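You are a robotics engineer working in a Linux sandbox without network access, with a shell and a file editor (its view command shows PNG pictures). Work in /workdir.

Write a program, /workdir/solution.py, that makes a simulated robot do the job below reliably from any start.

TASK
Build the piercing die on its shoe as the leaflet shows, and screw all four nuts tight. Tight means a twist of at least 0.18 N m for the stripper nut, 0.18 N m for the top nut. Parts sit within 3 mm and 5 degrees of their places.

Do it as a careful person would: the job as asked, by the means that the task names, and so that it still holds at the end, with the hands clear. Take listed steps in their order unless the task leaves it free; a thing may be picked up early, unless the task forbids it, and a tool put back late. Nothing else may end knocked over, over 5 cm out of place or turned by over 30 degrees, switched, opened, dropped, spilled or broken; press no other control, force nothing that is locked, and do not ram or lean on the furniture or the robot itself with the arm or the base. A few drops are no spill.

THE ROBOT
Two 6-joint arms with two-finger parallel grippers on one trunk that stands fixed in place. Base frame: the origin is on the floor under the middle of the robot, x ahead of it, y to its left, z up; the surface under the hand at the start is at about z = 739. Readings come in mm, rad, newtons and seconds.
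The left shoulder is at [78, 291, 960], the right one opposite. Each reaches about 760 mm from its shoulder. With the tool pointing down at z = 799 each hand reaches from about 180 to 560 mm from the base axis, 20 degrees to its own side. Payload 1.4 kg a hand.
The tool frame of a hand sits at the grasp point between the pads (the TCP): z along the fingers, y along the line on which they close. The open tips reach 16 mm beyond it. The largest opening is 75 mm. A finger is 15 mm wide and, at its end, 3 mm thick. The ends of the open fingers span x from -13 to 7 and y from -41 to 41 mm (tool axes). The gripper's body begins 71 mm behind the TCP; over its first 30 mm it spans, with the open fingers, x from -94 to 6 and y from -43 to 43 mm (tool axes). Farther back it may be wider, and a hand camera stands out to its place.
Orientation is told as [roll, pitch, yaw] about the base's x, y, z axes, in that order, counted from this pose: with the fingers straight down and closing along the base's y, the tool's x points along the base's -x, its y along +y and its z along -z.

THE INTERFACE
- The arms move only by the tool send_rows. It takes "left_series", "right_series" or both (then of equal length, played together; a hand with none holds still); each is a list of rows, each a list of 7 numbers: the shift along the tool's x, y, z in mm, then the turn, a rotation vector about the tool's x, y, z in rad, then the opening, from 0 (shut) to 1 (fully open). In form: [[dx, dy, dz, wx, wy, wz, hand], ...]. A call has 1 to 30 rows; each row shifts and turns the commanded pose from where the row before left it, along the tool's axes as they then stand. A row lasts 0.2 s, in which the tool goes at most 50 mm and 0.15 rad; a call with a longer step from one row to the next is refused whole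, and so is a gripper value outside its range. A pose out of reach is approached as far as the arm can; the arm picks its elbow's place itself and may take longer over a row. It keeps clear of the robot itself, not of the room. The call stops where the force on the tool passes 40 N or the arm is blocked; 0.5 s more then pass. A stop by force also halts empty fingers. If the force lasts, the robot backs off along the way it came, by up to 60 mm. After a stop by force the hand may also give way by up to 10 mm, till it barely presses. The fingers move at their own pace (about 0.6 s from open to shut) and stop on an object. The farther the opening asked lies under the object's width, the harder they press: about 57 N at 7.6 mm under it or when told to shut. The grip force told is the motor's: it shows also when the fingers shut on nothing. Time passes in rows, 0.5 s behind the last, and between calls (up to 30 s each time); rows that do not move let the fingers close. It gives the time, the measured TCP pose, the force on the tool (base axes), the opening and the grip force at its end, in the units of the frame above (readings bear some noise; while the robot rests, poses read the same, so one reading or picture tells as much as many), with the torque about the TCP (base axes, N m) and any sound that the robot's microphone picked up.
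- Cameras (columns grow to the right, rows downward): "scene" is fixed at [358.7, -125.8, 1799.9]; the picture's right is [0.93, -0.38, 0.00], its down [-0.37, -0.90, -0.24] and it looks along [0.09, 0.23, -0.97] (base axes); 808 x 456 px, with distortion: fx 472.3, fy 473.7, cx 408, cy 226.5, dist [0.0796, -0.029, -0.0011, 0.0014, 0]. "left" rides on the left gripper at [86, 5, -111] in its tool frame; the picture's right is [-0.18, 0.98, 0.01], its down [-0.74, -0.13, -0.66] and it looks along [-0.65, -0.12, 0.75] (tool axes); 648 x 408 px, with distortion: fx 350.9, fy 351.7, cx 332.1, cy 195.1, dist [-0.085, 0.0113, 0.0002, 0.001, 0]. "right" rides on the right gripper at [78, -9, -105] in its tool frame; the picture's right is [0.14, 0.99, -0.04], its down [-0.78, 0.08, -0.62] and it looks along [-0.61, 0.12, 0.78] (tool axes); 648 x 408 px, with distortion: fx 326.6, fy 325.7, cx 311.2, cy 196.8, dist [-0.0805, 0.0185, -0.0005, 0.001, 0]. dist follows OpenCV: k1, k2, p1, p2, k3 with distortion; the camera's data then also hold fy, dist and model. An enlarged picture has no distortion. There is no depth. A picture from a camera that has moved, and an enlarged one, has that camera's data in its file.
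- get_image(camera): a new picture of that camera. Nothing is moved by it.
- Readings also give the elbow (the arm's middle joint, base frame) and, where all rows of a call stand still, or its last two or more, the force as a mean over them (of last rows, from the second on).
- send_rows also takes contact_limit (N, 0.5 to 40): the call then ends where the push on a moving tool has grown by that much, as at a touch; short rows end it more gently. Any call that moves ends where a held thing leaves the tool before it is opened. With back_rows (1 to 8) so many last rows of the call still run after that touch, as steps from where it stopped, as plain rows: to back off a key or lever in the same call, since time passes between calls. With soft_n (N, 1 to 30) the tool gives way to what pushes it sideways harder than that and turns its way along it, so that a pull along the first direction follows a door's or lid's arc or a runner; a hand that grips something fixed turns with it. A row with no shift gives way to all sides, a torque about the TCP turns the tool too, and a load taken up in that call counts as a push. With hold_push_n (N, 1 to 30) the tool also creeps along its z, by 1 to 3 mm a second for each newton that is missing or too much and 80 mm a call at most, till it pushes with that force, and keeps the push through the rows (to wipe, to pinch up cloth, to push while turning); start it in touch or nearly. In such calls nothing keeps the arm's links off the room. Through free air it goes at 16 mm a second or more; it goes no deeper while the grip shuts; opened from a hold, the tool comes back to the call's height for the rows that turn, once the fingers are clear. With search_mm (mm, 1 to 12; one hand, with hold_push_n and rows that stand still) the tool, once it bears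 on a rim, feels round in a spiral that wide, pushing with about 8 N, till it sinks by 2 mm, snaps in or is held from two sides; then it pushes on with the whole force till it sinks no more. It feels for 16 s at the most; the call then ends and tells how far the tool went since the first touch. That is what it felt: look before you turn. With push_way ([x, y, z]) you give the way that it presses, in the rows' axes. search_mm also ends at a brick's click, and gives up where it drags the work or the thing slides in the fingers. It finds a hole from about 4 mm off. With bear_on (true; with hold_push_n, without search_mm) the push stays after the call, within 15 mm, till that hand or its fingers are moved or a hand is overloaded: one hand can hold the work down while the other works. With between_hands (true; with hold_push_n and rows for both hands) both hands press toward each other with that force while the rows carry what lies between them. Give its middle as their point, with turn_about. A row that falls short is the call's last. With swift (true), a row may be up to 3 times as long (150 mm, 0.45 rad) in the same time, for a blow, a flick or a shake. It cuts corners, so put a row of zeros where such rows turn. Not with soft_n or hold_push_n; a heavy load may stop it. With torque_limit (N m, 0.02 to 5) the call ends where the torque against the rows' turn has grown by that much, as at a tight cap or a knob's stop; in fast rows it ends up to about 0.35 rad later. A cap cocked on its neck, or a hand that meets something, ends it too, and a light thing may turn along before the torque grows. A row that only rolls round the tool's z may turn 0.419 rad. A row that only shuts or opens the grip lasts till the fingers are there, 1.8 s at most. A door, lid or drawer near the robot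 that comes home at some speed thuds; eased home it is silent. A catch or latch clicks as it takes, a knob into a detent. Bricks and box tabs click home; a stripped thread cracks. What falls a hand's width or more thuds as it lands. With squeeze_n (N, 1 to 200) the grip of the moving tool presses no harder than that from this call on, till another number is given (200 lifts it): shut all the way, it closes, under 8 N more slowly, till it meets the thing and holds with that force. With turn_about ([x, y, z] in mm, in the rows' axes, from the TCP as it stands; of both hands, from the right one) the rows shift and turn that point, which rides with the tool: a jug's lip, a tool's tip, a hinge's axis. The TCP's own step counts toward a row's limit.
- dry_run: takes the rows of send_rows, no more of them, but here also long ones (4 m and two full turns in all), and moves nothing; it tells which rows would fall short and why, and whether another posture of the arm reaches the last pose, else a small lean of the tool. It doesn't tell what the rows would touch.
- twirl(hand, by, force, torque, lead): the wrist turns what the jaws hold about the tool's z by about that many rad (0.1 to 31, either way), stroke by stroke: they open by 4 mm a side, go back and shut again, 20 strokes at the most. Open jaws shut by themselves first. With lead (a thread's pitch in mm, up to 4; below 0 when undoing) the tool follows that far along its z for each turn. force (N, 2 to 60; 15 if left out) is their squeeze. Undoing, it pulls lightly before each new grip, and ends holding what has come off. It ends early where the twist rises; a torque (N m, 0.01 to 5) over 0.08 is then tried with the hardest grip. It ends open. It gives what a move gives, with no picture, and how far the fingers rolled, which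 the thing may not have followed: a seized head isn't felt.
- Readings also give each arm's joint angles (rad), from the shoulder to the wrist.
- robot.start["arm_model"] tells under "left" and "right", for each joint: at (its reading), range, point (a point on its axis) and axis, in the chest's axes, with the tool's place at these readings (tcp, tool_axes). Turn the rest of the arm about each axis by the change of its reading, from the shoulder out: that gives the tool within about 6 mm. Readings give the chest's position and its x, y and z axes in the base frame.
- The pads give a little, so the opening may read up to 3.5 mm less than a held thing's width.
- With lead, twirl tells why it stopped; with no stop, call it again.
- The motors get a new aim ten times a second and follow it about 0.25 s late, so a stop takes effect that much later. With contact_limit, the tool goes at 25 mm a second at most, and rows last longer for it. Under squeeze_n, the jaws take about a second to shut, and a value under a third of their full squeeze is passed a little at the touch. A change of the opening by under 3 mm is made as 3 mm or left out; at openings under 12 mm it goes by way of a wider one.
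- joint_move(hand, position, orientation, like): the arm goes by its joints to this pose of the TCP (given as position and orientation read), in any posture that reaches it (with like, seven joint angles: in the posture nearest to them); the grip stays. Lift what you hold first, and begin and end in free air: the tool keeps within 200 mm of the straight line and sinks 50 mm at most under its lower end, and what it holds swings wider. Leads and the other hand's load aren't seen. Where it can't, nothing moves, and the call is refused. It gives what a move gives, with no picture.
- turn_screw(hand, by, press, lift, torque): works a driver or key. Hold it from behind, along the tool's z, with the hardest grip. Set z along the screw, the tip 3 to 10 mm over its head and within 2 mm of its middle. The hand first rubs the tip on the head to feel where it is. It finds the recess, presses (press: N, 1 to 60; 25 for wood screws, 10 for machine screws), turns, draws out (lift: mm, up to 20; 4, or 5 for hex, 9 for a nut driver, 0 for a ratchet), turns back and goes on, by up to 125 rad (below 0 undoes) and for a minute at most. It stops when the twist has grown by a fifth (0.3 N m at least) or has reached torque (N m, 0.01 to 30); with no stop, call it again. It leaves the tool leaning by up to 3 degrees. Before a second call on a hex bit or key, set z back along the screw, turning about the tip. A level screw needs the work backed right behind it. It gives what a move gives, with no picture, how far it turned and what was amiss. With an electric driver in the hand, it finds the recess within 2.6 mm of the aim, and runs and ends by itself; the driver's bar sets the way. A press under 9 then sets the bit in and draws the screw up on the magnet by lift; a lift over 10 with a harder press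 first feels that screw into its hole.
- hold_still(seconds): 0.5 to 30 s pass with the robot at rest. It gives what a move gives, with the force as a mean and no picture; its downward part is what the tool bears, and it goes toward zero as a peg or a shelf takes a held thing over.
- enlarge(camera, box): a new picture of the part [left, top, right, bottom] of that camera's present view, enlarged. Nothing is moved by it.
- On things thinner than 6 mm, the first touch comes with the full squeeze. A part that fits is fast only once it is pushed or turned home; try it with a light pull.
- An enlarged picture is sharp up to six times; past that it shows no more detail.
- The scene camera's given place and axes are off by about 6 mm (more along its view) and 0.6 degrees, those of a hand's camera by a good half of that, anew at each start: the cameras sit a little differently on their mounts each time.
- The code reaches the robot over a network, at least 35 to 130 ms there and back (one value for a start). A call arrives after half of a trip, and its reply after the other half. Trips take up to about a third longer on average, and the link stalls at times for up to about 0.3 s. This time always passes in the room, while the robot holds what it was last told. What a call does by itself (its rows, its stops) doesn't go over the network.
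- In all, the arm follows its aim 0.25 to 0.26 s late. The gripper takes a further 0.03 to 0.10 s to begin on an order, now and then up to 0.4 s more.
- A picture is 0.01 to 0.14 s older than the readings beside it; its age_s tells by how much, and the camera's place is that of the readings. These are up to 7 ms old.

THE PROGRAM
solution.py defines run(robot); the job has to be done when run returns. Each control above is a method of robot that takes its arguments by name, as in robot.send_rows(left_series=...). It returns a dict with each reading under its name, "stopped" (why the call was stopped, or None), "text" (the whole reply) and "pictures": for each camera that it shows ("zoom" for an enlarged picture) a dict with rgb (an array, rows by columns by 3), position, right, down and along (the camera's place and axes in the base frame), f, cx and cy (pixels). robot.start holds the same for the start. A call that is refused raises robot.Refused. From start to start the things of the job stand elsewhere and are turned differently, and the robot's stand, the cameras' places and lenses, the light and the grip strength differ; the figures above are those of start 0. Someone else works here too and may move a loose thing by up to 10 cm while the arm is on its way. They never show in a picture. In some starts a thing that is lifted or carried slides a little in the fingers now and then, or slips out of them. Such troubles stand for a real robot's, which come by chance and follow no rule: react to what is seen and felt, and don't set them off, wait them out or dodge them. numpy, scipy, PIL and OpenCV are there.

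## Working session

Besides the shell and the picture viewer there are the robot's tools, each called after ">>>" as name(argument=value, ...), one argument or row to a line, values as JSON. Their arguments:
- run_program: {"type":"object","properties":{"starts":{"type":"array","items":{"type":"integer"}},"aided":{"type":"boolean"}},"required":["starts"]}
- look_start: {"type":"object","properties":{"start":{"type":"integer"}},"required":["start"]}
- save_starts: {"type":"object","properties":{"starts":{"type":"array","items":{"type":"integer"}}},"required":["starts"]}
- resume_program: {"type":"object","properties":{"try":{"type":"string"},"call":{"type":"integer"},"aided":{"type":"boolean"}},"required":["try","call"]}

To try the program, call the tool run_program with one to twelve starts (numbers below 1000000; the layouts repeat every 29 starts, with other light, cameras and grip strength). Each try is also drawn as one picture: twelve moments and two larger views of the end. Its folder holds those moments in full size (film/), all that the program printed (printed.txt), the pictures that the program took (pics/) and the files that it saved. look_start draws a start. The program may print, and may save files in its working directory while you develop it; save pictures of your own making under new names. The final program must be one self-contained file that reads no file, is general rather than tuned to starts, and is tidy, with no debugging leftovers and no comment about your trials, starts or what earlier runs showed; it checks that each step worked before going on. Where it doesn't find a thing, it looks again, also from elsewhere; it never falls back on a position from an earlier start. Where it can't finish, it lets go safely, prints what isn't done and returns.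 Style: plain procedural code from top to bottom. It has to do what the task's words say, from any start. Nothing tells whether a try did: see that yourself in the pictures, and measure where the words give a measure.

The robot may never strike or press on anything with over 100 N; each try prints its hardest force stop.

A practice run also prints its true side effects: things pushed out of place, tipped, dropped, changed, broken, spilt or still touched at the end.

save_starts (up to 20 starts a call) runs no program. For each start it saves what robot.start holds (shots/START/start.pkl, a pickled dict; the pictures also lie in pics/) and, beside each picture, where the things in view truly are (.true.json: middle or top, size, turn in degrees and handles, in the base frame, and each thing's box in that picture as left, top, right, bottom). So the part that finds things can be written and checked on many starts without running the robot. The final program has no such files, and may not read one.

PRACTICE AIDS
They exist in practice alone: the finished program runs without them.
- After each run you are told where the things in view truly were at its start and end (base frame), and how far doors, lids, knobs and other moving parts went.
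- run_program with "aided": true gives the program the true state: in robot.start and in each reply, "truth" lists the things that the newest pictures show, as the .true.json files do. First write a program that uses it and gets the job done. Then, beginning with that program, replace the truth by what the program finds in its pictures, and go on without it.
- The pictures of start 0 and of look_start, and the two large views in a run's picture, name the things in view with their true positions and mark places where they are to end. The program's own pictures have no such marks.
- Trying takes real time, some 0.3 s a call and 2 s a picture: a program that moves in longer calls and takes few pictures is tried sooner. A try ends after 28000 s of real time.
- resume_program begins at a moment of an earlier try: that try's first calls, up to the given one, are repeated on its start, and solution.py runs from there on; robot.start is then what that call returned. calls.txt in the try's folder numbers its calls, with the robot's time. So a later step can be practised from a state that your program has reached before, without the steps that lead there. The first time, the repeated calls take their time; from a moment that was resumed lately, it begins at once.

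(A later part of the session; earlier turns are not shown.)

```bash
cd /workdir && cat src/70_handle.py
```

```text
# --------------------------------------------------------- handling parts

def steer(arm, goal, tolerance=1.5, tries=3):
    """Brings the tool itself, not only its aim, to a goal nearby; gives how far off it stays."""
    for attempt in range(tries):
        miss = difference(arm.pose, goal)
        if length(miss[:3]) < tolerance and length(miss[3:]) < .012 * tolerance or attempt and length(arm.force) > 25:
            break
        glide(arm, stepped(arm.aim, miss * (.7 if attempt else 1)))
    return length(difference(arm.pose, goal)[:3])


def lower(arm, distance, step=4.):
    glide(arm, shifted(arm.aim, -distance * UP), step, rest=2)


def push_of(arm):
    return arm.force[2] - arm.tare


def ease(arm, force):
    """Takes back the push on the work till it is at most that."""
    for _ in range(4):
        if push_of(arm) > force:
            lower(arm, -max(2, (push_of(arm) - force + 2) / 1.5))


def rise_clear(arm):
    """Draws the fingers straight up till they are over all that stands near them."""
    tip = carry(arm.aim, TIP)
    tops = [top_of(thing) for thing in world.things if length((middle_of(thing) - tip)[:2]) < thing.shape.radius + 40]
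    glide(arm, within_reach(arm, shifted(arm.aim, (max(tops + [tip[2]]) + 20 - tip[2]) * UP)))


def let_go(arm, gap=7.):
    arm.held = None
    ease(arm, 5)
    set_grip(arm, arm.width + gap)


def clear_enough(fit, thing):
    """Whether a fit shows the thing; bright rods mirror their surroundings and show less of their outline."""
    return fit.count > 12 and fit.share > (.22 if thing.kind in RACKS else .38)


def measure(arm, thing, spread, reach):
    """Looks for a thing near its expected pose and fits its edges."""
    view = look_at(arm, thing, box_corners(thing, reach + 2))
    starts = [search_picture(view, thing, reach, depths=[depth]) for depth in ((1, .97, 1.03) if reach > 10 else (1,))]
    return max((fit_thing([view], thing, spread, start=start) for start in starts), key=lambda fit: fit.share)


def locate(arm, thing, reach):
    """Measures a thing that lies free."""
    found = measure(arm, thing, [reach, reach, 3, 1e-4, 1e-4, .1], reach)
    if not clear_enough(found, thing):
        raise Missing(thing)
    thing.pose = found.pose


def grip_part(grasp):
    """Brings the fingers round a part by sight and shuts them; if that fails, they are drawn up open."""
    arm, thing = grasp.arm, grasp.thing
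    park(other_arm(arm))
    over = top_of(thing) - carry(thing.pose @ grasp.frame, TIP)[2]
    arm.grip = grasp.opening
    travel(arm, shifted(thing.pose @ grasp.frame, (over + 30) * UP))
    try:
        for reach, height in ((22, over + 5), (5, 0)):
            locate(arm, thing, reach)
            steer(arm, within_reach(arm, shifted(thing.pose @ grasp.frame, height * UP)), 2.5)
        with suppress(Missing):
            locate(arm, thing, 5)
        if steer(arm, thing.pose @ grasp.frame, 1.4, 8) > 3:
            raise Unfinished('the fingers do not get round the %s' % thing.kind)
        hold = inverse(arm.pose) @ thing.pose
        set_grip(arm, 0, squeeze_n=200)
        if not -5 < arm.opening - grasp.width < 2 or arm.opening < .5 * grasp.width:
            raise Missing(thing)
    except (Missing, Unfinished):
        set_grip(arm, grasp.opening)
        rise_clear(arm)
        raise
    arm.held, arm.hold, arm.width, arm.tare = thing, between_pads(hold, grasp), grasp.width, 0.


def lift_part(arm):
    glide(arm, shifted(arm.aim, lift_for(arm.held) * UP), 8, rest=2)
    check_hold(arm)


def between_pads(hold, grasp):
    """A part's pose in the tool's frame once the pads have closed on it and lined it up."""
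    point = carry(grasp.frame, TIP)
    normal = hold[:3, :3] @ grasp.frame[:3, 1]
    hold = turned(hold, np.cross(normal, [0, 1, 0]), carry(hold, point))
    return shifted(hold, [0, -carry(hold, point)[1], 0])


def eye_of(arm):
    return (arm.pose @ arm.mount)[:3, 3]


def hold_at(arm, pose):
    arm.hold, arm.held.pose = inverse(arm.pose) @ pose, pose


def check_hold(arm, free=True):
    """Looks at the held part and takes note where it has slid or swung in the fingers; more widely if it hangs free."""
    thing, expected, pads = arm.held, arm.held.pose, arm.pose @ frame([0, 0, 12])
    sliding = free and thing.shape.plain and lean_of(expected) < .5     # a long rod can slide far along its axis
    corners = box_corners(thing, 8)
    view = look_at(arm, thing, np.vstack([corners, corners - 25 * sliding * UP]))
    about = level(pads) if sliding else pads
    found = fit_thing([view], thing, [.7, .7, .7 + 3 * sliding, .01, .015, .01], start=search_picture(view, thing, 4 if free else 1.5), about=about)
    slides = [(slid, 0) for slid in (-7, 7, 14, 21, 28, 35) if sliding]
    for slid, swung in slides + [(0, swung) for swung in (0, -.12, .12, -.25, .25) if free and found.share < .55]:
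        thing.pose = turned(expected @ frame(-slid * UP), swung * pads[:3, 1], pads[:3, 3])
        spread = [.7, .7, 4, .01, .03, .01] if slid else [2, .7, 2, .02, .06, .02]
        other = fit_thing([view], thing, spread, start=search_picture(view, thing, 4 if slid else 9), about=about)
        if other.share > found.share + .06 and other.count > .7 * found.count:
            found = other
    thing.pose = expected
    if clear_enough(found, thing) and edge_shift(view, thing, found.pose) > .4:
        sight = unit(pads[:3, 3] - eye_of(arm))
        doubtful = sight * [1, 1, not sliding]
        slid = carry(found.pose @ inverse(expected), pads[:3, 3]) - pads[:3, 3]
        hold_at(arm, shifted(found.pose, -(.8 if free else 1) * (slid @ doubtful) / (sight @ doubtful) * sight))


def set_down(arm, goal):
    """Lowers the held part onto the bench till it bears, and lets go."""
    thing = arm.held
    lowest = carry(goal @ inverse(thing.pose), box_corners(thing))[:, 2].min()
    travel(arm, shifted(goal @ inverse(arm.hold), (world.table + 14 - lowest) * UP))
    lower(arm, 3)
    arm.tare = arm.force[2]
    for _ in range(9):
        if push_of(arm) < 5:
            lower(arm, 4)
    check_hold(arm)
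    if lean_of(thing.pose) < .2:
        hold_at(arm, level(thing.pose))
    let_go(arm, 18)
    rise_clear(arm)


def sight_die(arm, base, reach=7., sway=.006):
    """Measures the part that the next one goes on, and with it all that is built so far."""
    move_die(base, level(base.pose))
    found = measure(arm, base, [reach, reach, 3, sway, sway, .004 * reach], reach)
    if clear_enough(found, base):
        move_die(base, found.pose)
    return clear_enough(found, base)


def reach_die(arm, base, goal):
    """Takes the hand to a pose, given as a function, from which it sees the die; seeks the die if it does not."""
    for _ in range(2):
        travel(arm, goal())
        if sight_die(arm, base, 18):
            return
        find_die(base, arm)
    raise Unfinished('the %s does not show from the hand' % base.kind)


def approach(arm, base, entry):
    """Carries the held part over its place, by way of stops at the side if it hides the die."""
    over = lambda: shifted(level(base.pose) @ entry @ inverse(arm.hold), 18 * UP)
    aside = 60 * (arm.held.shape.radius > 40) * np.sign(over()[:3, 1] @ (SHOULDERS[arm.hand] - over()[:3, 3]))
    reach_die(arm, base, lambda: over() @ frame([0, aside, 0]))
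    check_hold(arm)
    if aside:
        peck(arm, stepped(over() @ frame([0, .75 * aside, 0]), difference(arm.pose, arm.aim)), 4, -3, 3)
        sight_die(arm, base)


def peck(arm, line, top, bottom, sway):
    """Lifts the part to a height on a line and sets it down along it, taking up the arm's slack from one side."""
    side = sway * np.cross(UP, unit((line[:3, 3] - SHOULDERS[arm.hand]) * [1, 1, 0]))
    lifted = shifted(arm.aim, max(0, line[2, 3] + top - 2 - arm.aim[2, 3]) * UP)
    path = [arm.aim, lifted, shifted(line, top * UP + side), shifted(line, (top - 4) * UP), shifted(line, bottom * UP)]
    play(arm, paced(path, 6, .1), 2)


def hides_die(thing):
    return thing.shape.radius > 60


def miss_of(arm, base, seat, free=False):
    """The move that would take the held part to its seat, by sight; by the last sight of the die if the part hides it."""
    if not (hides_die(arm.held) or sight_die(arm, base)):
        ease(arm, 6)
        if not sight_die(arm, base, 18, .02):
            raise Unfinished('the %s is out of sight' % base.kind)
    check_hold(arm, free)
    return difference(arm.held.pose, base.pose @ seat)


def on_axis(arm, miss):
    """A miss, with the doubt along the line of sight used to bring the part as near to its axis as may be."""
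    sight = unit(arm.held.pose[:3, 3] - eye_of(arm))
    return miss[:3] - np.clip(miss[:2] @ sight[:2] / (sight[:2] @ sight[:2] + .01), -4, 4) * sight


def bear_down(arm, force, floor):
    """Lowers the hand till it pushes with a force; down to the floor, a height of the tool, the way should be free."""
    for _ in range(14):
        if push_of(arm) > force or arm.force[2] > 32 or arm.pose[2, 3] < floor - 12:
            break
        way = max(arm.pose[2, 3] - floor + 2, (force + 2 - push_of(arm)) / 1.8)
        lower(arm, np.clip(way, 2, 3 + (32 - max(push_of(arm), arm.force[2])) / 4))


def push_home(arm, base, seat, step):
    """Slides the held part down to its seat, no harder than it takes; gives what it still misses."""
    for force in sorted({min(step.push, limit) for limit in (10, 18, 28)}):
        if push_of(arm) < force - 3 or force == step.push:
            bear_down(arm, force, (base.pose @ seat @ inverse(arm.hold))[2, 3])
            ease(arm, 22)
            miss = miss_of(arm, base, seat)
            if -on_axis(arm, miss)[2] < step.slack:
                break
    return miss


def press_on_top(arm, thing, force):
    """Presses a part that was just let go home with the finger tips."""
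    lower(arm, carry(arm.aim, TIP)[2] - top_of(thing) - 12, 8)
    set_grip(arm, arm.width / 2)
    arm.tare = arm.force[2]
    bear_down(arm, force, arm.pose[2, 3] - 12)
    ease(arm, 12)


def work_in(arm, base, seat, entry, step):
    """Sets the held part on its place again and again, corrected by sight and ever more widely, and slides it down
    wherever it sinks in. A nut is only set on the middle of its stud. Tells whether it worked.
    """
    thing, nut, touch = arm.held, step.kind.endswith('nut'), min(step.push, 10)
    line = stepped(base.pose @ seat @ inverse(arm.hold), difference(arm.pose, arm.aim))
    miss = difference(thing.pose, base.pose @ seat)
    if -miss[2] > entry + 4:
        peck(arm, line, entry + 16, entry + 7, 3)
        arm.tare = arm.force[2]
        miss = miss_of(arm, base, seat, True)
        line = shifted(line, (miss[2] + entry + 7) * UP)
    ledge = -miss[2] if -miss[2] < entry - 6 else entry
    depth, stalls = touch / 2, 0
    for attempt in range(12 if hides_die(thing) else 20):
        inside = ledge < entry
        gain = max(.4, 1 / (1 + attempt / 2), 1 - 2.5 / (length(miss[:2]) + .1))
        turn = gain * miss[3:] * [.5, .5, 0 if thing.shape.circular else 1]
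        shift = gain * miss[:3] * [1, 1, 0] / max(1, inside * length(miss[:2]) / 2)
        line = shifted(turned(line, turn, carry(line, arm.hold[:3, 3])), shift)
        way = np.array([np.cos(2.4 * attempt), np.sin(2.4 * attempt), 0])
        scatter = (not inside and not nut) * .6 * np.sqrt(max(attempt - 2, 0)) * way
        rocked = turned(line, inside * .012 * (attempt % 3) * way, carry(line, arm.hold[:3, 3]) + (entry - ledge) * UP)
        peck(arm, shifted(rocked, scatter), ledge + (5 if inside else 8), ledge - depth, 0 if inside else 3)
        depth += np.clip((touch - push_of(arm)) / 3, -2, 2)
        if push_of(arm) < touch - 3.5:
            lower(arm, 3)
        miss = miss_of(arm, base, seat)
        aside, height = length(on_axis(arm, miss)[:2]), -on_axis(arm, miss)[2]
        sunk = entry - max(height, -miss[2])
        if aside > 6:
            break
        if nut and length(miss[:2]) < 1.2 and push_of(arm) > 3 and abs(miss[2] + entry) < 2.5:
            return True
        if not nut and (sunk > 4 or aside < 2 and (inside or sunk > 1.7)):
            miss = push_home(arm, base, seat, step)
            height = -on_axis(arm, miss)[2]
            if height < step.slack + min(.25 * stalls, 1.5):
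                return True
            ledge, stalls = height if height < entry - 6 else entry, stalls + 1
        sight = thing.pose[:3, 3] - eye_of(arm)
        slide = miss[:3] - on_axis(arm, miss) if ledge < entry else (push_of(arm) > 2.5) * (miss[2] + entry - .3) * sight / sight[2]
        slide *= (not hides_die(thing)) / max(1, length(slide) / 4)
        hold_at(arm, shifted(thing.pose, .5 * slide))
        miss[:3] += scatter - .75 * slide
    return False


def insert(arm, base, seat, entry, step):
    """Takes the held part over its place and works it in, afresh from above if that goes wrong."""
    for attempt in range(3):
        if attempt or length(difference(arm.held.pose, base.pose @ seat)[:2]) > 4:
            lift_part(arm)
            approach(arm, base, seat @ frame(entry * UP))
        with suppress(Unfinished):
            if work_in(arm, base, seat, entry, step):
                return
    raise Unfinished('the %s does not go onto its place' % arm.held.kind)


def height_on_axis(arm, thing, base, seat, highest):
    """Looks for a free part on the axis of its seat and gives how high over the seat it is."""
    thing.pose = base.pose @ seat
    corners = box_corners(thing, 8)
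    view = look_at(arm, thing, np.vstack([corners, corners + highest * UP]))
    fits = [fit_thing([view], thing, [.1, .1, 30, .01, .01, .1], (2, 1.2, .8), shifted(thing.pose, rise * UP))
            for rise in np.arange(0, highest + 1, 3)]
    found = max(fits, key=lambda fit: (fit.share - .2) * fit.count)
    offset = (inverse(thing.pose) @ found.pose)[:3, 3]
    if not clear_enough(found, thing) or length(offset[:2]) > 2.5:
        raise Missing(thing)
    thing.pose = found.pose
    return offset[2]


def inspect(arm, thing, base, seat, entry):
    """Makes sure, by a look from another side, that a part that was let go is home."""
    top = carry(base.pose @ seat, thing.shape.top * world.scale * UP)
    place = (top + carry(base.pose, [.4 * seat[0, 3], 0, solids_of(base)[0, 6]])) / 2
    view_over(place, 55 + top[2] - place[2], .3, arm, .9)
    if not sight_die(arm, base, 12):
        find_die(base, arm)
    try:
        height = height_on_axis(arm, thing, base, seat, 9)
    except Missing:
        height = np.inf
    limit = 2.4 + thing.shape.pitch
    if height > limit and height_on_axis(arm, thing, base, seat, entry + 3) > limit:
        raise Unfinished('the %s does not go home' % thing.kind)


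# -------------------------------------------------------------------- nuts

PITCH = 1.
TIGHT = .28


def swing(arm, nut, angle, sink=0., pace=.2):
    """Turns the hand about a nut's axis."""
    axis = nut.pose[:3, 3] + (arm.aim - arm.pose)[:3, 3]
    parts = gentle(3 + int(abs(angle) / pace))
    play(arm, [shifted(turned(arm.aim, part * angle * UP, axis), -part * sink * UP) for part in parts], 1, swift=True)


def start_nut(arm, base, seat, entry, step):
    """Sets the held nut on its stud and turns it till it holds against a light pull."""
    nut = arm.held
    for _ in range(6):
        insert(arm, base, seat, entry, step)
        angles = np.arange(.1, 2.6, .1)
        poses = np.array([turned(arm.pose, -angle * UP, nut.pose[:3, 3]) for angle in angles])
        sweep = max(.8, .1 * np.cumprod(np.isfinite(pose_costs(arm, poses, arm.width, 0, obstacles(nut)))).sum() - .1)
        swing(arm, nut, -min(sweep, 1.6), pace=.12)
        lower(arm, -3 - max(0, push_of(arm)) / 1.5)
        miss = on_axis(arm, miss_of(arm, base, seat))
        if -miss[2] < entry + 1 and length(miss[:2]) < 1.5:
            lower(arm, 3)
            return
    raise Unfinished('the %s does not take its thread' % nut.kind)


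def stroke(arm, nut, sweep, squeeze, pace):
    """Grips a nut, turns it clockwise and lets go; gives the twist at the end."""
    set_grip(arm, 0, 1, squeeze_n=squeeze)
    if abs(arm.opening - arm.width + 1) < 4:
        swing(arm, nut, -sweep, PITCH * sweep / (2 * np.pi), pace)
    twist = arm.torque[2]
    set_grip(arm, arm.width + 10, 1)
    return twist


def screw_down(nut, base, seat, entry):
    """Runs a started nut down to its seat with a light grip and tightens it with a hard one; gives the hand that did it."""
    nut.pose = shifted(base.pose @ seat, (entry - 1) * UP)
    plan = best_strokes(nut)
    if plan.sweep < .6:
        raise Unfinished('there is no room to turn the %s' % nut.kind)
    arm, height, twists = plan.arm, entry - 1, []
    park(other_arm(arm))
    arm.width = nut.shape.grips[0][3] * world.scale
    arm.grip = arm.width + 10
    start = lambda: shifted(plan.frame, carry(base.pose @ seat, height * UP))
    reach_die(arm, base, lambda: shifted(start(), 25 * UP))
    steer(arm, shifted(start(), 15 * UP), 2)
    snug = False
    try:
        for _ in range(int(60 / plan.sweep) + 14):
            sight_die(arm, base)
            seen = height_on_axis(arm, nut, base, seat, entry + 2)
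            height = np.clip(height + .3 * (seen - height), 0, entry)
            steer(arm, turned(start(), snug * (.7 - plan.sweep) * UP, nut.pose[:3, 3]), 2.2)
            twist = stroke(arm, nut, .55, 60, .08) if snug else stroke(arm, nut, plan.sweep, 30, .2)
            twists.append(twist)
            twist -= np.clip(np.median(twists), 0, .08)
            if snug and twist > TIGHT and seen < 3:
                return arm
            height = max(0, height - (not snug) * PITCH * plan.sweep / (2 * np.pi))
            snug = twist > .1 or seen < 1 and not snug
            back = (yaw_of(start()) - yaw_of(arm.pose) + .5) % (2 * np.pi) - .5
            swing(arm, nut, back + snug * (.7 - plan.sweep), pace=.25)
    finally:
        rise_clear(arm)
    raise Unfinished('the %s does not come tight' % nut.kind)
```

```bash
cd /workdir && cat src/20_parts.py src/55_survey.py
```

```text
# ------------------------------------------------------------------- parts
# Shapes at nominal size; the true size is measured as one factor, world.scale.
# A solid is an upright prism with rounded corners:
# (x, y, half length, half width, corner radius, foot, top, chamfer at the top).
# A hole is (x, y, diameter, height of its rim).
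# A grip is (x, y, height of the finger tips, width, closing direction or None for any).
# A handle is a grip that serves only to bring a part nearer.
# A waist is (height, width) of the place where a part is taken if it has fallen over.
# A plain shape shows no edges but its outline. A shape with a pitch is wound like a spring.

def rod(x, y, diameter, foot, top, chamfer=0.):
    return (x, y, diameter / 2, diameter / 2, diameter / 2, foot, top, chamfer)


def slab(long, wide, radius, foot, top):
    return (0, 0, long / 2, wide / 2, radius, foot, top, 0.)


def hole_pair(x, diameter, height):
    return [(x, 0, diameter, height), (-x, 0, diameter, height)]


def shape(material, solids, holes=(), grips=(), handles=(), waist=None, plain=False, pitch=0.):
    return Record(material=material, solids=np.array(solids, float), holes=list(holes), grips=list(grips), handles=list(handles),
                  waist=waist, plain=plain, pitch=pitch, circular=all(s[0] == s[1] == 0 and s[2] == s[3] == s[4] for s in solids),
                  top=max(s[6] for s in solids), radius=max(np.hypot(s[2] - s[4], s[3] - s[4]) + s[4] for s in solids))


ACROSS, ALONG = 0., np.pi / 2
SHAPES = {
    'shoe': shape('steel', [slab(172, 66, 8, 0, 22)] + [rod(x, 0, 5.9, 22, 48.3, 1.1) for x in (36, -36)]
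                  + [rod(x, y, 5, 22, 29, 1.1) for x in (36, -36) for y in (15, -15)],
                  hole_pair(66, 14.6, 22) + hole_pair(12, 20.6, 22)),
    'die button': shape('brass', [rod(0, 0, 19.8, 0, 16)], [(0, 0, 8.6, 16)], [(0, 0, 10, 19.8, None)], waist=(9, 19.8)),
    'strip guide': shape('steel', [slab(16, 44, 1.5, 0, 11)], [(0, 0, 6.8, 11), (0, 15, 5.8, 11), (0, -15, 5.8, 11)],
                         [(0, 0, 3.5, 44, ACROSS), (0, 0, 3.5, 16, ALONG)], waist=(6, 44)),
    'stripper plate': shape('copper', [slab(88, 44, 3, 0, 8)], hole_pair(36, 6.8, 8) + hole_pair(12, 8.6, 8),
                            [(0, 0, -2, 44, ACROSS), (0, 0, 3, 44, ACROSS)]),
    'stripper nut': shape('brass', [rod(0, 0, 23.4, 4, 14), rod(0, 0, 16, 0, 4)], [(0, 0, 6.8, 14)],
                          [(0, 0, 4.5, 23.6, None)], waist=(9, 23.6)),
    'guide pillar': shape('polished', [rod(0, 0, 13.8, 0, 92.2, .8)], [], [(0, 0, 48, 13.8, None)], waist=(62, 13.8), plain=True),
    'die spring': shape('red', [rod(0, 0, 23.8, 0, 50)], [], [(0, 0, 28, 24.6, None)], waist=(36, 24.6), plain=True, pitch=4.4),
    'punch plate': shape('steel', [slab(172, 50, 8, 0, 16)] + [rod(x, 0, 5.9, 16, 34, 1.1) for x in (36, -36)],
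                         hole_pair(66, 14.6, 16) + hole_pair(12, 8.6, 16), [(0, 0, 3.5, 50, ACROSS)],
                         [(x, 0, 19.5, 5.9, None) for x in (36, -36)]),
    'headed punch': shape('polished', [rod(0, 0, 12.8, 54, 59), rod(0, 0, 7.8, 0, 54)], [], [(0, 0, 52.5, 12.8, None)], waist=(38, 7.8)),
    'backing plate': shape('blue', [slab(96, 38, 4, 0, 10.5), rod(0, 0, 18, 10.5, 20, 1)], hole_pair(36, 6.8, 10.5),
                           [(0, 0, 3.5, 38, ACROSS), (0, 0, 13.5, 18, None)]),
    'top nut': shape('steel', [rod(0, 0, 25.4, 4, 14), rod(0, 0, 16, 0, 4)], [(0, 0, 6.8, 14)],
                     [(0, 0, 4.5, 25.6, None)], waist=(9, 25.6)),
    'pillar rack': shape('wood', [slab(103, 49.5, 2, 0, 28)] + [rod(x, 0, 13.8, 28, 100, 1.5) for x in (27, -27)]),
    'punch rack': shape('wood', [slab(95, 49.5, 2, 0, 28)] + [rod(x, 0, 7.8, 28, 62) for x in (25, -25)]
                        + [rod(x, 0, 12.8, 62, 67) for x in (25, -25)]),
    'rack': shape('wood', [slab(104, 50, 2, 0, 28.5)]),
    'stand': shape('steel', [slab(100, 56, 3, 0, 10)]),
}
RACKS = {'guide pillar': 'pillar rack', 'headed punch': 'punch rack'}
# Heights over the bench at which parts wait in their racks or on their stand.
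PERCHES = {'guide pillar': 8, 'headed punch': 8, 'stripper plate': 16}
# Least and greatest shares of red over green and of green over blue.
TINTS = {'steel': ((-.08, -.075), (.07, .08)), 'polished': ((-.1, -.06), (.12, .15)), 'brass': ((-.06, .075), (.2, .4)),
         'copper': ((.035, .01), (.25, .23)), 'red': ((.09, -.1), (.6, .14)), 'blue': ((-.15, -.2), (.03, .035)),
         'wood': ((-.03, 0), (.13, .16))}

# The leaflet's steps: the part, its places along the base part, the heights over the base part's foot at which it first
# touches and at which it is home, how far short of home the fingers have to let go, from how much higher it goes home
# all the same, and the push that takes it there.
Step = namedtuple('Step', 'kind places base entry home short slack push')
STEPS = [Step('die button', (12, -12), 'shoe', 22, 14, 2.5, 1.7, 28),
         Step('strip guide', (36, -36), 'shoe', 48.3, 22, 0, 1.7, 10),
         Step('stripper plate', (0,), 'shoe', 48.3, 33, 0, 1.7, 10),
         Step('stripper nut', (36, -36), 'shoe', 48.3, 41, 0, 0, 6),
         Step('guide pillar', (66, -66), 'shoe', 22, 4, 0, 11.5, 10),
         Step('die spring', (66, -66), 'shoe', 96, 22, 0, 8, 8),
         Step('punch plate', (0,), 'shoe', 96, 72, 0, 3, 10),
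         Step('headed punch', (12, -12), 'punch plate', 16, -38, 3.5, 1.7, 8),
         Step('backing plate', (0,), 'punch plate', 34, 16, 0, 1.7, 10),
         Step('top nut', (36, -36), 'punch plate', 34, 26.5, 0, 0, 6)]


def new_thing(kind, pose):
    return Record(kind=kind, shape=SHAPES[kind], pose=pose, seat=None)


def solids_of(thing):
    return thing.shape.solids * world.scale


def middle_of(thing):
    return carry(thing.pose, thing.shape.top * world.scale / 2 * UP)


def box_corners(thing, margin=0.):
    long, wide = solids_of(thing)[:, 2:4].max(0)
    corners = carry(thing.pose, [(x, y, z) for x in (long, -long) for y in (wide, -wide) for z in (0, thing.shape.top * world.scale)])
    return corners + 1.4 * margin * unit((corners - middle_of(thing)) * [1, 1, 0])


def top_of(thing):
    return box_corners(thing)[:, 2].max()


def fitted(kind=None):
    return [thing for thing in world.things if thing.seat is not None and kind in (None, thing.kind)]


def loose(kind):
    return [thing for thing in world.things if thing.kind == kind and thing.seat is None]


def obstacles(*but):
    return [thing for thing in world.things if not any(thing is other for other in but)]

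# ---------------------------------------------------------- finding things

PLAN_GRAIN = 1.25


def plan_of(view):
    """The view's edges as seen from straight above, as if all lay on the bench, and the plan's corner."""
    if 'plan' not in view.levels:
        eye = view.pose[:3, 3]
        coarse = 4 * PLAN_GRAIN
        grid = lambda xs, ys: np.stack(np.broadcast_arrays(xs[None, :], ys[:, None], world.table), -1)
        xs, ys = np.arange(100, 900, coarse), np.arange(-700, 700, coarse)
        points = grid(xs, ys)
        seen = length(points - eye) < 2 * (eye[2] - world.table)
        seen[seen] = in_sight(view, points[seen])
        seen[:8, :8] |= not seen.any()
        column, row, width, height = cv2.boundingRect(seen.astype(np.uint8))
        seen = np.kron(cv2.erode(seen.astype(np.uint8), None)[row:row + height, column:column + width], np.ones((4, 4), np.float32))
        corner = np.array([xs[column], ys[row]]) - 1.5 * PLAN_GRAIN
        points = grid(*(start + PLAN_GRAIN * np.arange(4 * count) for start, count in zip(corner, (width, height))))
        blur = int(np.clip(.6 * PLAN_GRAIN * view.lens[0, 0] / (eye[2] - world.table), 1, 4))
        image = sample(smoothed(view, blur), pixels(view.lens, carry(inverse(view.pose), points)))
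        view.levels['plan'] = edge_field(image) * seen[..., None], corner
    return view.levels['plan']


def resting(form, lean):
    """The pose of a shape that stands (0), lies (a quarter turn) or is upside down (a half) on level 0."""
    pose = frame(axes=rotation([0, lean, 0])) @ frame(-form.top * world.scale / 2 * UP)
    return shifted(pose, (form.solids[:, 2].max() * abs(np.sin(lean)) + form.top / 2 * abs(np.cos(lean))) * world.scale * UP)


def peaks(scores, count, apart):
    """Rows and columns of the highest scores that lie some cells apart."""
    found = []
    while len(found) < count and scores.max() > .1:
        row, column = np.unravel_index(scores.argmax(), scores.shape)
        cv2.circle(scores, (int(column), int(row)), apart, 0, -1)
        found.append((row, column))
    return found


def match_face(view, form, lean, level, count):
    """The poses on a level at which the outline of a shape's upper face matches a view best."""
    field, corner = plan_of(view)
    eye, rest = view.pose[:3, 3], resting(form, lean)
    points, ways = model_edges(form, carry(inverse(rest), 1e4 * UP), .5)
    points, ways = carry(rest, points * world.scale), ways @ rest[:3, :3].T
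    face = abs(ways[:, 2]) < .8
    height = np.median(points[face, 2])
    face &= abs(points[:, 2] - height) < 3.5
    zoom = (eye[2] - world.table) / (eye[2] - level - height)
    grain = max(PLAN_GRAIN, zoom * length(points[face, :2]).max() / 20)
    field = cv2.resize(field, None, fx=PLAN_GRAIN / grain, fy=PLAN_GRAIN / grain, interpolation=cv2.INTER_AREA)
    field = np.pad(cv2.GaussianBlur(field, (0, 0), .7), ((21, 21), (21, 21), (0, 0)))
    yaws = [0.] if form.circular and abs(np.sin(lean)) < .1 else np.arange(56 if lean else 28) * np.pi / 28
    scores = []
    for yaw in yaws:
        axes = rotation(yaw * UP)[:2].T
        columns, rows = np.round(points[face] @ axes * zoom / grain + 21).astype(int).T
        template = np.zeros((43, 43, 2), np.float32)
        np.add.at(template, (rows, columns), -doubled(ways[face] @ axes) / face.sum())
        scores.append(cv2.matchTemplate(field, template, cv2.TM_CCORR))
    turns, poses = np.argmax(scores, 0), []
    for row, column in peaks(np.max(scores, 0) * grain / PLAN_GRAIN, count, 8):
        place = corner + (np.array([column, row]) + .5) * grain - PLAN_GRAIN / 2
        poses.append(upright(np.r_[eye[:2] + (place - eye[:2]) / zoom, level], yaws[turns[row, column]]) @ rest)
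    return poses


def match_post(view, form, level, count):
    """The poses on a level at which a tall round shape matches a view best, sought on rings round the camera."""
    field, corner = plan_of(view)
    field = cv2.GaussianBlur(field, (0, 0), 1.2)
    eye = view.pose[:3, 3]
    turns = np.exp(1j * (np.arctan2(view.pose[1, 2], view.pose[0, 2]) + np.arange(-2, 2, .008))).astype(np.complex64)
    radii = np.arange(0, 1.5 * (eye[2] - level), 2.5)
    flat = lambda points: (points[:, 0] + 1j * points[:, 1]) * (eye[2] - world.table) / (eye[2] - points[:, 2])
    scores = []
    for ring, radius in enumerate(radii):
        if ring % 10 == 0:
            points, ways = model_edges(form, np.array([-radius - 12, 0, eye[2] - level]) / world.scale, 6)
        at = points * world.scale + [radius, 0, level]
        places = (np.outer(flat(at), turns) + complex(*(eye[:2] - corner))) / PLAN_GRAIN
        edges = sample(field, np.dstack([places.real, places.imag])).view(np.complex64)[..., 0]
        scores.append(-(np.exp(-2j * np.angle(flat(at + .01 * ways) - flat(at))) @ edges / turns ** 2).real / len(at))
    places = [radii[row] * turns[column] for row, column in peaks(np.array(scores), count, 7)]
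    return [frame([eye[0] + place.real, eye[1] + place.imag, level]) for place in places]


def tint_of(view, thing):
    """How much redder than green, and greener than blue, a thing is."""
    colours = colours_of(view, thing)
    if colours is None:
        return np.ones(2)
    red, green, blue = (colours / view.grey).T
    return np.median(np.array([red - green, green - blue]) / (red + green + blue + 20), 1)


def appraise(view, edges, thing, sway):
    """Fits a proposed thing to a view, and notes how well it agrees (worth) and how large it seems (size)."""
    thing.worth, thing.size = 0, 1
    (low, high), tint = TINTS[thing.shape.material], tint_of(view, thing)
    if np.any((tint < low) | (tint > high)):
        return
    if max(thing.shape.radius, thing.shape.top) > 30:
        thing.pose = at_height(search_picture(edges, thing, 16, grain=1.5), view, thing.pose[2, 3])
    spread, reaches = ([10, 10, 10], (7, 5, 3, 2)) if thing.shape.material == 'red' else ([4, 4, 30 * sway], (4, 2, 1))
    fit = fit_thing([edges], thing, spread + [sway, sway, .06], reaches)
    if fit.share > .5 and fit.count > 40:
        thing.pose, thing.worth = at_height(fit.pose, view, thing.pose[2, 3]), (fit.share - .45) ** 2 * fit.count
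        if thing.shape.material == 'brass':
            free = fit_thing([edges], thing, [30, 30, 30, .01, .01, .02], (1.5, 1))
            thing.size = length(fit.pose[:3, 3] - view.pose[:3, 3]) / length(free.pose[:3, 3] - view.pose[:3, 3])


def at_height(pose, view, height):
    """The pose moved to a height along a view's line of sight."""
    sight = pose[:3, 3] - view.pose[:3, 3]
    return shifted(pose, sight * (height - pose[2, 3]) / sight[2])


def proposals(view, kind, rests, sway=.01):
    """Things of a kind that a view may show in any of the rests (lean and height)."""
    form, found = SHAPES[kind], []
    edges = prepared(view, kind, 1.2 * (view.pose[2, 3] - world.table))
    for lean, height in rests:
        if height + form.top > view.pose[2, 3] - 40:
            continue
        post = form.top > 3 * form.radius and not lean
        for pose in match_post(edges, form, height, 4) if post else match_face(edges, form, lean, height, 8):
            found.append(new_thing(kind, pose))
            appraise(view, edges, found[-1], sway)
    return [thing for thing in found if thing.worth > .3]


def merged(found):
    """The things of the right size that the proposals amount to, the surest first."""
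    things = []
    for thing in sorted(found, key=lambda thing: -thing.worth):
        for other in things:
            shift = middle_of(thing) - middle_of(other)
            if length(shift) < 15 and abs(shift[2]) < 5 and abs(lean_of(thing.pose) - lean_of(other.pose)) < .5:
                other.worth += thing.worth
                other.pose = shifted(other.pose, shift * thing.worth / other.worth)
                other.size += (thing.size - other.size) * thing.worth / other.worth
                break
        else:
            things.append(Record(**vars(thing)))
    return sorted((thing for thing in things if .93 < thing.size < 1.04), key=lambda thing: -thing.worth)


def view_over(place, height=165., tilt=0., arm=None, turn=0.):
    """Takes a hand to where its camera sees a place, with about that tilt and turned by about that much either way."""
    arm = arm or min(arms.values(), key=lambda arm: length(place - SHOULDERS[arm.hand]))
    poses = np.array([upright(place, yaw) for yaw in YAWS])[:, None] @ [viewpoint(arm, np.zeros(3), 0, tilt, height) for tilt in TILTS]
    ahead = .5 * bearing(arm, place) if place[0] > 330 else -1.3 * np.sign(SHOULDERS[arm.hand][1])
    turns = abs(wrapped(YAWS - (yaw_of(arm.pose) if turn else ahead)))
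    costs = pose_costs(arm, poses, 0, 0, obstacles(arm.held)) + 8 * (turns[:, None] - turn) ** 2 + 15 * (TILTS - tilt) ** 2
    park(other_arm(arm))
    if np.isinf(costs).all():
        goal = viewpoint(arm, place, bearing(arm, place), .8, height + 40)
    else:
        goal = poses[np.unravel_index(costs.argmin(), costs.shape)]
    arm.grip = 0.
    travel(arm, goal)
    return arm


def bench_places(shift):
    xs = np.arange(300, 640, 110) + shift
    return [np.array([x, y + shift, world.table]) for y, order in ((-360, 1), (-90, -1), (90, 1), (360, -1)) for x in xs[::order]]


def places_round(place):
    """Where to look for something that was at a place: there, round it, and then all over the bench."""
    near = [place] + [place + 130 * way for way in PRISM_FACES[:16:3]]
    return [np.r_[np.clip(spot[:2], [230, -520], [680, 520]), world.table] for spot in near] + bench_places(0)


def move_die(base, pose):
    shoe = pose @ inverse(base.seat)
    for thing in fitted():
        thing.pose = shoe @ thing.seat


def match_die(view, base):
    """Seeks the die in a view by the part that the next one goes on; tells whether it is there."""
    start, fits = base.pose, []
    for error in (-.06, 0, .06):
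        for pose in match_face(view, base.shape, 0, start[2, 3] + error * (view.pose[2, 3] - start[2, 3]), 3):
            move_die(base, upright(pose[:3, 3], yaw_of(start) + wrapped(yaw_of(pose) - yaw_of(start), np.pi)))
            fits.append(fit_thing([view], base, [20, 20, 20, .05, .05, .06], (8, 4, 2, 1)))
    best = max((fit for fit in fits if fit.count > 100), key=lambda fit: (fit.share - .5) * fit.count, default=None)
    seen = best is not None and best.share > .56
    move_die(base, level(at_height(best.pose, view, start[2, 3])) if seen else start)
    return seen


def find_die(base, arm=None):
    for place in places_round(base.pose[:3, 3]):
        with suppress(Unfinished):
            if match_die(whole_view(view_over(place, 200, arm=arm)), base):
                return
    raise Unfinished('the %s is not to be seen' % base.kind)


def shoe_in_scene():
    """Seeks the shoe with the scene camera; tells whether it shows."""
    scene = make_view(world.robot.start['pictures']['scene'])
    places = pixels(scene.lens, carry(inverse(scene.pose), [(x, y, world.table) for x in (200, 680) for y in (-280, 300)]))
    box = np.clip(np.r_[places.min(0), places.max(0)], 0, scene.rgb.shape[1::-1] * 2).astype(int)
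    return match_die(make_view(world.robot.enlarge(camera='scene', box=box.tolist())['pictures']['zoom']), world.shoe)


def get_bearings():
    """Finds the shoe and calibrates both arms on it, anew if it has been moved meanwhile."""
    for attempt in range(3):
        for arm in arms.values():
            park(arm)
        if attempt == 2 or not shoe_in_scene():
            find_die(world.shoe)
        before, world.sightings = world.shoe.pose, []
        if all(calibrate(arm) for arm in arms.values()):
            measured, world.shoe.pose = world.shoe.pose, before
            if attempt == 2 or not shoe_in_scene() or length(difference(before, world.shoe.pose)[:2]) < 8:
                world.shoe.pose = measured
                return
    raise Unfinished('the cameras on the hands do not make out the shoe')


def lacking(kind):
    return next(len(step.places) for step in STEPS if step.kind == kind) - len(loose(kind) + fitted(kind))


def level_under(place):
    """The height of the highest known thing at a place, else that of the bench."""
    covers = [cover_of(thing) for thing in world.things]
    return max([world.table] + [pose[2, 3] + solids[0, 6] for pose, solids in covers if beside(carry(inverse(pose), place), solids[0]) < 2])


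def take_note(kind, thing):
    """Enters a thing in the list; a rack is entered together with the parts in it, the stripper plate with its stand."""
    if kind in RACKS:
        world.things += [new_thing(kind, thing.pose @ frame([x, 0, PERCHES[kind] * world.scale])) for x in solids_of(thing)[1:3, 0]]
        thing = new_thing('rack', thing.pose)
    elif kind in PERCHES:
        world.things.append(new_thing('stand', shifted(thing.pose, (world.table - thing.pose[2, 3]) * UP)))
    world.things.append(thing)


def survey():
    """Finds the parts in views of the whole bench. Of things that look alike, those of the right size count."""
    found = {step.kind: [] for step in STEPS}
    for shift in (0, -55):
        world.things = [world.shoe]
        for place in bench_places(shift):
            with suppress(Unfinished):
                view = whole_view(view_over(place))
                for kind in found:
                    perch = 0 if kind in RACKS else PERCHES.get(kind, 0)
                    found[kind] += proposals(view, RACKS.get(kind, kind), [(0, world.table + perch * world.scale)])
        entries = [(kind, thing) for kind in found for thing in merged(found[kind])]
        for kind, thing in sorted(entries, key=lambda entry: max(entry[1].size - .98, 0) / .012 - np.log(entry[1].worth)):
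            thing.pose = level(thing.pose)
            if thing.worth > 8 and all(level_under(thing.pose[:3, 3] + 7 * way) == world.table for way in PRISM_FACES[::4]):
                if lacking(kind):
                    take_note(kind, thing)
                elif kind.endswith('nut'):
                    thing.kind = 'stranger'
                    world.things.append(thing)
        if not any(lacking(step.kind) for step in STEPS):
            break
    places = [thing.pose[:3, 3] for thing in world.things if thing.kind != 'stranger']
    world.bench = (places @ PRISM_FACES[:16].T).max(0)


def lying_about(view, kind, place, lost, sway):
    """Things of a kind, not known yet, that a view shows in any rest on the bench or on the things near a place."""
    form = SHAPES[kind]
    leans = np.array([0, 1, 2])[:3 if kind.endswith('nut') else 2 if form.waist else 1] * np.pi / 2
    perch = world.table + PERCHES.get(kind, 0) * world.scale
    heights = {level_under(place + [x, y, 0]) for x in range(-60, 61, 15) for y in range(-60, 61, 15)} | {world.table, perch}
    heights = {round((height - world.table) / 6): height for height in sorted(heights, reverse=True)}.values()
    things = []
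    for thing in merged(proposals(view, kind, [(lean, height) for lean in leans for height in heights], sway)):
        middle, foot = middle_of(thing), box_corners(thing)[:, 2].min()
        perched = kind in PERCHES and lean_of(thing.pose) < .2 and abs(foot - perch) < 4
        supported = abs(foot - level_under(middle)) < 6 + 20 * sway or perched and (not lost or length(middle - middle_of(lost)) < 130)
        hidden_part = len(visible_edges(view, thing, thing.pose, world.things, 3)[0]) < .4 * len(visible_edges(view, thing, thing.pose, [], 3)[0])
        if supported and not hidden_part and all(length(middle - middle_of(other)) > 18 for other in world.things if other.shape is form):
            things.append(thing)
    return things


def settled(thing):
    """The thing, set exactly on the face on which it nearly rests."""
    rest = upright((0, 0, 0), yaw_of(thing.pose)) @ resting(thing.shape, round(2 * lean_of(thing.pose) / np.pi) * np.pi / 2)
    turn = difference(thing.pose, rest)[3:]
    if length(turn) < .1:
        thing.pose = turned(thing.pose, turn, middle_of(thing))
    return thing


def seek(kind, lost):
    """Looks for a part, first where it was lost, and makes sure of it by a close look from another side."""
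    for place in places_round(middle_of(lost or world.shoe)):
        with suppress(Unfinished):
            for guess in lying_about(whole_view(view_over(place)), kind, place, lost, .01)[:2]:
                middle = middle_of(guess)
                arm = view_over(middle, 60 + top_of(guess) - middle[2], .3, turn=.7)
                for thing in lying_about(look(arm, box_corners(guess, 25)), kind, middle, lost, .1)[:1]:
                    if thing.worth > 4 and length(middle_of(thing) - middle) < 20:
                        world.things.append(settled(thing))
                        return
    raise Unfinished('a %s is not to be found' % kind)
```

```bash
cd /workdir && cat tmp/s6.py; cat tmp/sv2.py; cat dev/ed.py; cat dev/sum.py; ls runs | tail -20
```

```text
exec(open('/workdir/tmp/sv2.py').read())
ALL=sorted(glob.glob('/workdir/runs/'+sys.argv[2]));ims=[]
for d in ALL[int(sys.argv[1])::2]:
    V=load(d);old=[t for t in world.things];world.things=[world.shoe];V=V[len(V)%16:][:16]
    for st in STEPS:
        if st.kind in RACKS: continue
        k=st.kind;perch={'stripper plate':16}.get(st.kind,0)
        PV=[proposals(v,k,[(0,world.table+perch)]) for v in V]
        for t in old:
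            if t.kind!=k: continue
            w=[sum(u.worth for u in p if length(middle_of(u)-middle_of(t))<15) for p in PV]
            if sum(w)<13:
                o=[]
                for v,x in zip(V,w):
                    r=length(middle_of(t)-v.pose[:3,3])/(v.pose[2,3]-world.table)
                    if r<2 and in_sight(v,middle_of(t)[None])[0]:
                        u=new_thing(k,t.pose);f=fit_thing([prepared(v,k,300)],u,[4,4,.3,.01,.01,.06],(4,2,1));o.append('r%.1f w%.0f s%.2f/%d'%(r,x,f.share,f.count))
                        if len(o)<3: ims.append(crop(v,middle_of(t),60,160))
                print(d[-7:],brief(t),' | '.join(o),flush=True)
pickle.dump(ims,open('/workdir/tmp/i%s.pkl'%sys.argv[1],'wb'))
SRC='/workdir/src'
exec(open('/workdir/dev/hooks.py').read())
import json,re
D.quiet=1;log=lambda *a:None;D.save=False
def pics_of(d):
    F=sorted((f for f in glob.glob(d+'/pics/*[a-z].json') if 'true' not in f),key=lambda f:int(os.path.basename(f).split('_')[0]))[3:]
    C=[int(l.split()[0]) for l in open(d+'/calls.txt') if l.split()[0].isdigit() and l.split()[3] in('enlarge','get_image')]
    return dict(zip(C,F))
def read(f):
    p=json.load(open(f));p['rgb']=np.array(Image.open(f[:-4]+'png').convert('RGB'));return p
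def load(d):
    """survey views of a run"""
    if os.path.exists(d+'/survey.pkl'):
        restore(None,d+'/state_cal.pkl');V=pickle.load(open(d+'/survey.pkl','rb'))['views']
        for v in V: v.hand=min(HANDS,key=lambda h:abs(arms[h].lens-v.lens).sum())
    else:
        restore(None,d+'/state_survey.pkl');V=[]
        last=int(re.findall(r'CHECKPOINT survey call (\d+)',open(d+'/log.txt').read())[0])
        for c,f in pics_of(d).items():
            h=f.split('_')[-1][:-5]
            if c<=last and h in HANDS:
                p=read(f);a=arms[h];cp=camera_pose(p);cp[:3,:3]=rotation(rotation_vector(cp));a.reading=cp@inverse(a.told_mount);a.pose=true_pose(a,a.reading);a.opening=0
                if not hasattr(a,'greys'): a.greys=[np.ones(3)]
                V.append(make_view(p,a));V[-1].hand=h
    for t in world.things: t.shape=SHAPES.get(t.kind,t.shape)
    for h in HANDS:
        if len(getattr(arms[h],'greys',[]))>1: continue
        G=[colours_of(v,world.shoe) for v in V if v.hand==h];G=[np.median(g,0) for g in G if g is not None and len(g)>100];g=np.median([g/g.mean() for g in G],0)
        for v in V:
            if v.hand==h: v.grey=g
    return V
DIRS=sorted(os.path.dirname(f) for f in glob.glob('/workdir/runs/*/survey.pkl')+glob.glob('/workdir/runs/032*/state_survey.pkl'))
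def crop(v,p,r=45,n=160):
    c=carry(inverse(v.pose),p);q=pixels(v.lens,c);h=r*v.lens[0,0]/c[2]
    M=np.array([[2*h/n,0,q[0]-h],[0,2*h/n,q[1]-h]]);return cv2.warpAffine(v.rgb,M,(n,n),flags=cv2.INTER_CUBIC|cv2.WARP_INVERSE_MAP)
def sub(path,old,new,cnt=1):
    path='/workdir/'+path
    s=open(path).read();assert old in s,(path,old);open(path,'w').write(s.replace(old,new,cnt))
def func(path,name,new):
    """replace top-level def name by new text (or append)"""
    import re
    path='/workdir/'+path;s=open(path).read()
    m=re.search(r'^def %s\(.*?(?=^\S|\Z)'%name,s[:],re.S|re.M)
    if m:
        i=m.start();j=re.search(r'^[^\s)]',s[i+1+s[i:].index('\n'):],re.M);j=len(s) if j is None else i+1+s[i:].index('\n')+j.start()
        s=s[:i]+(new.strip('\n')+('\n\n\n' if j<len(s) else '\n') if new else '')+s[j:]
    else: s=s.rstrip('\n')+'\n\n\n'+new.strip('\n')+'\n'
    open(path,'w').write(s)
import sys,re,glob
# one line per part: calls, work rounds, heights, raises
for d in sorted(glob.glob('/workdir/runs/%s'%sys.argv[1]),key=lambda d:(d.split('_')[0],int(d.split('start')[1]))):
    out=[];c0=None
    for l in open(d+'/log.txt'):
        m=re.match(r'\[(\d+) (\d+)\] +(.*)',l)
        if not m: continue
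        c,t,s=int(m[1]),int(m[2]),m[3]
        if s.startswith('FIT'):
            if c0 is None: c0=c;out.append('| '+''.join(w[:2] for w in s.split()[1:3]))
            else: out.append('again')
        elif s.startswith('WORK'): out.append(('w' if 'True' in s else 'FAIL')+s.split()[2])
        elif s.startswith('RAISE'): out.append('<%s@%s %d>'%(s.split()[2][:4],s.split()[-2],c))
        elif s.startswith('SET_DOWN'): out.append('relay')
        elif s.startswith('FIND_DIE'): out.append('FINDDIE')
        elif s.startswith('!'): out.append('!%d%s'%(c,'slip' if 'left the tool' in s else 'force' if 'force' in s[:120] else ''))
        elif s.startswith('height'): h=s.split()[1]
        elif s.startswith('DONE'): out.append('h%s c%d'%(h,c-c0));c0=None
    print(d.split('/')[-1],c,t,' '.join(out)[-int(sys.argv[2]) if len(sys.argv)>2 else 0:])
033_start17
033_start19
033_start3
033_start5
033_start9
034_start17
035_start17
036_start10
036_start11
036_start13
036_start14
036_start15
036_start17
036_start19
036_start2
036_start4
036_start6
036_start7
036_start8
037_start17
```

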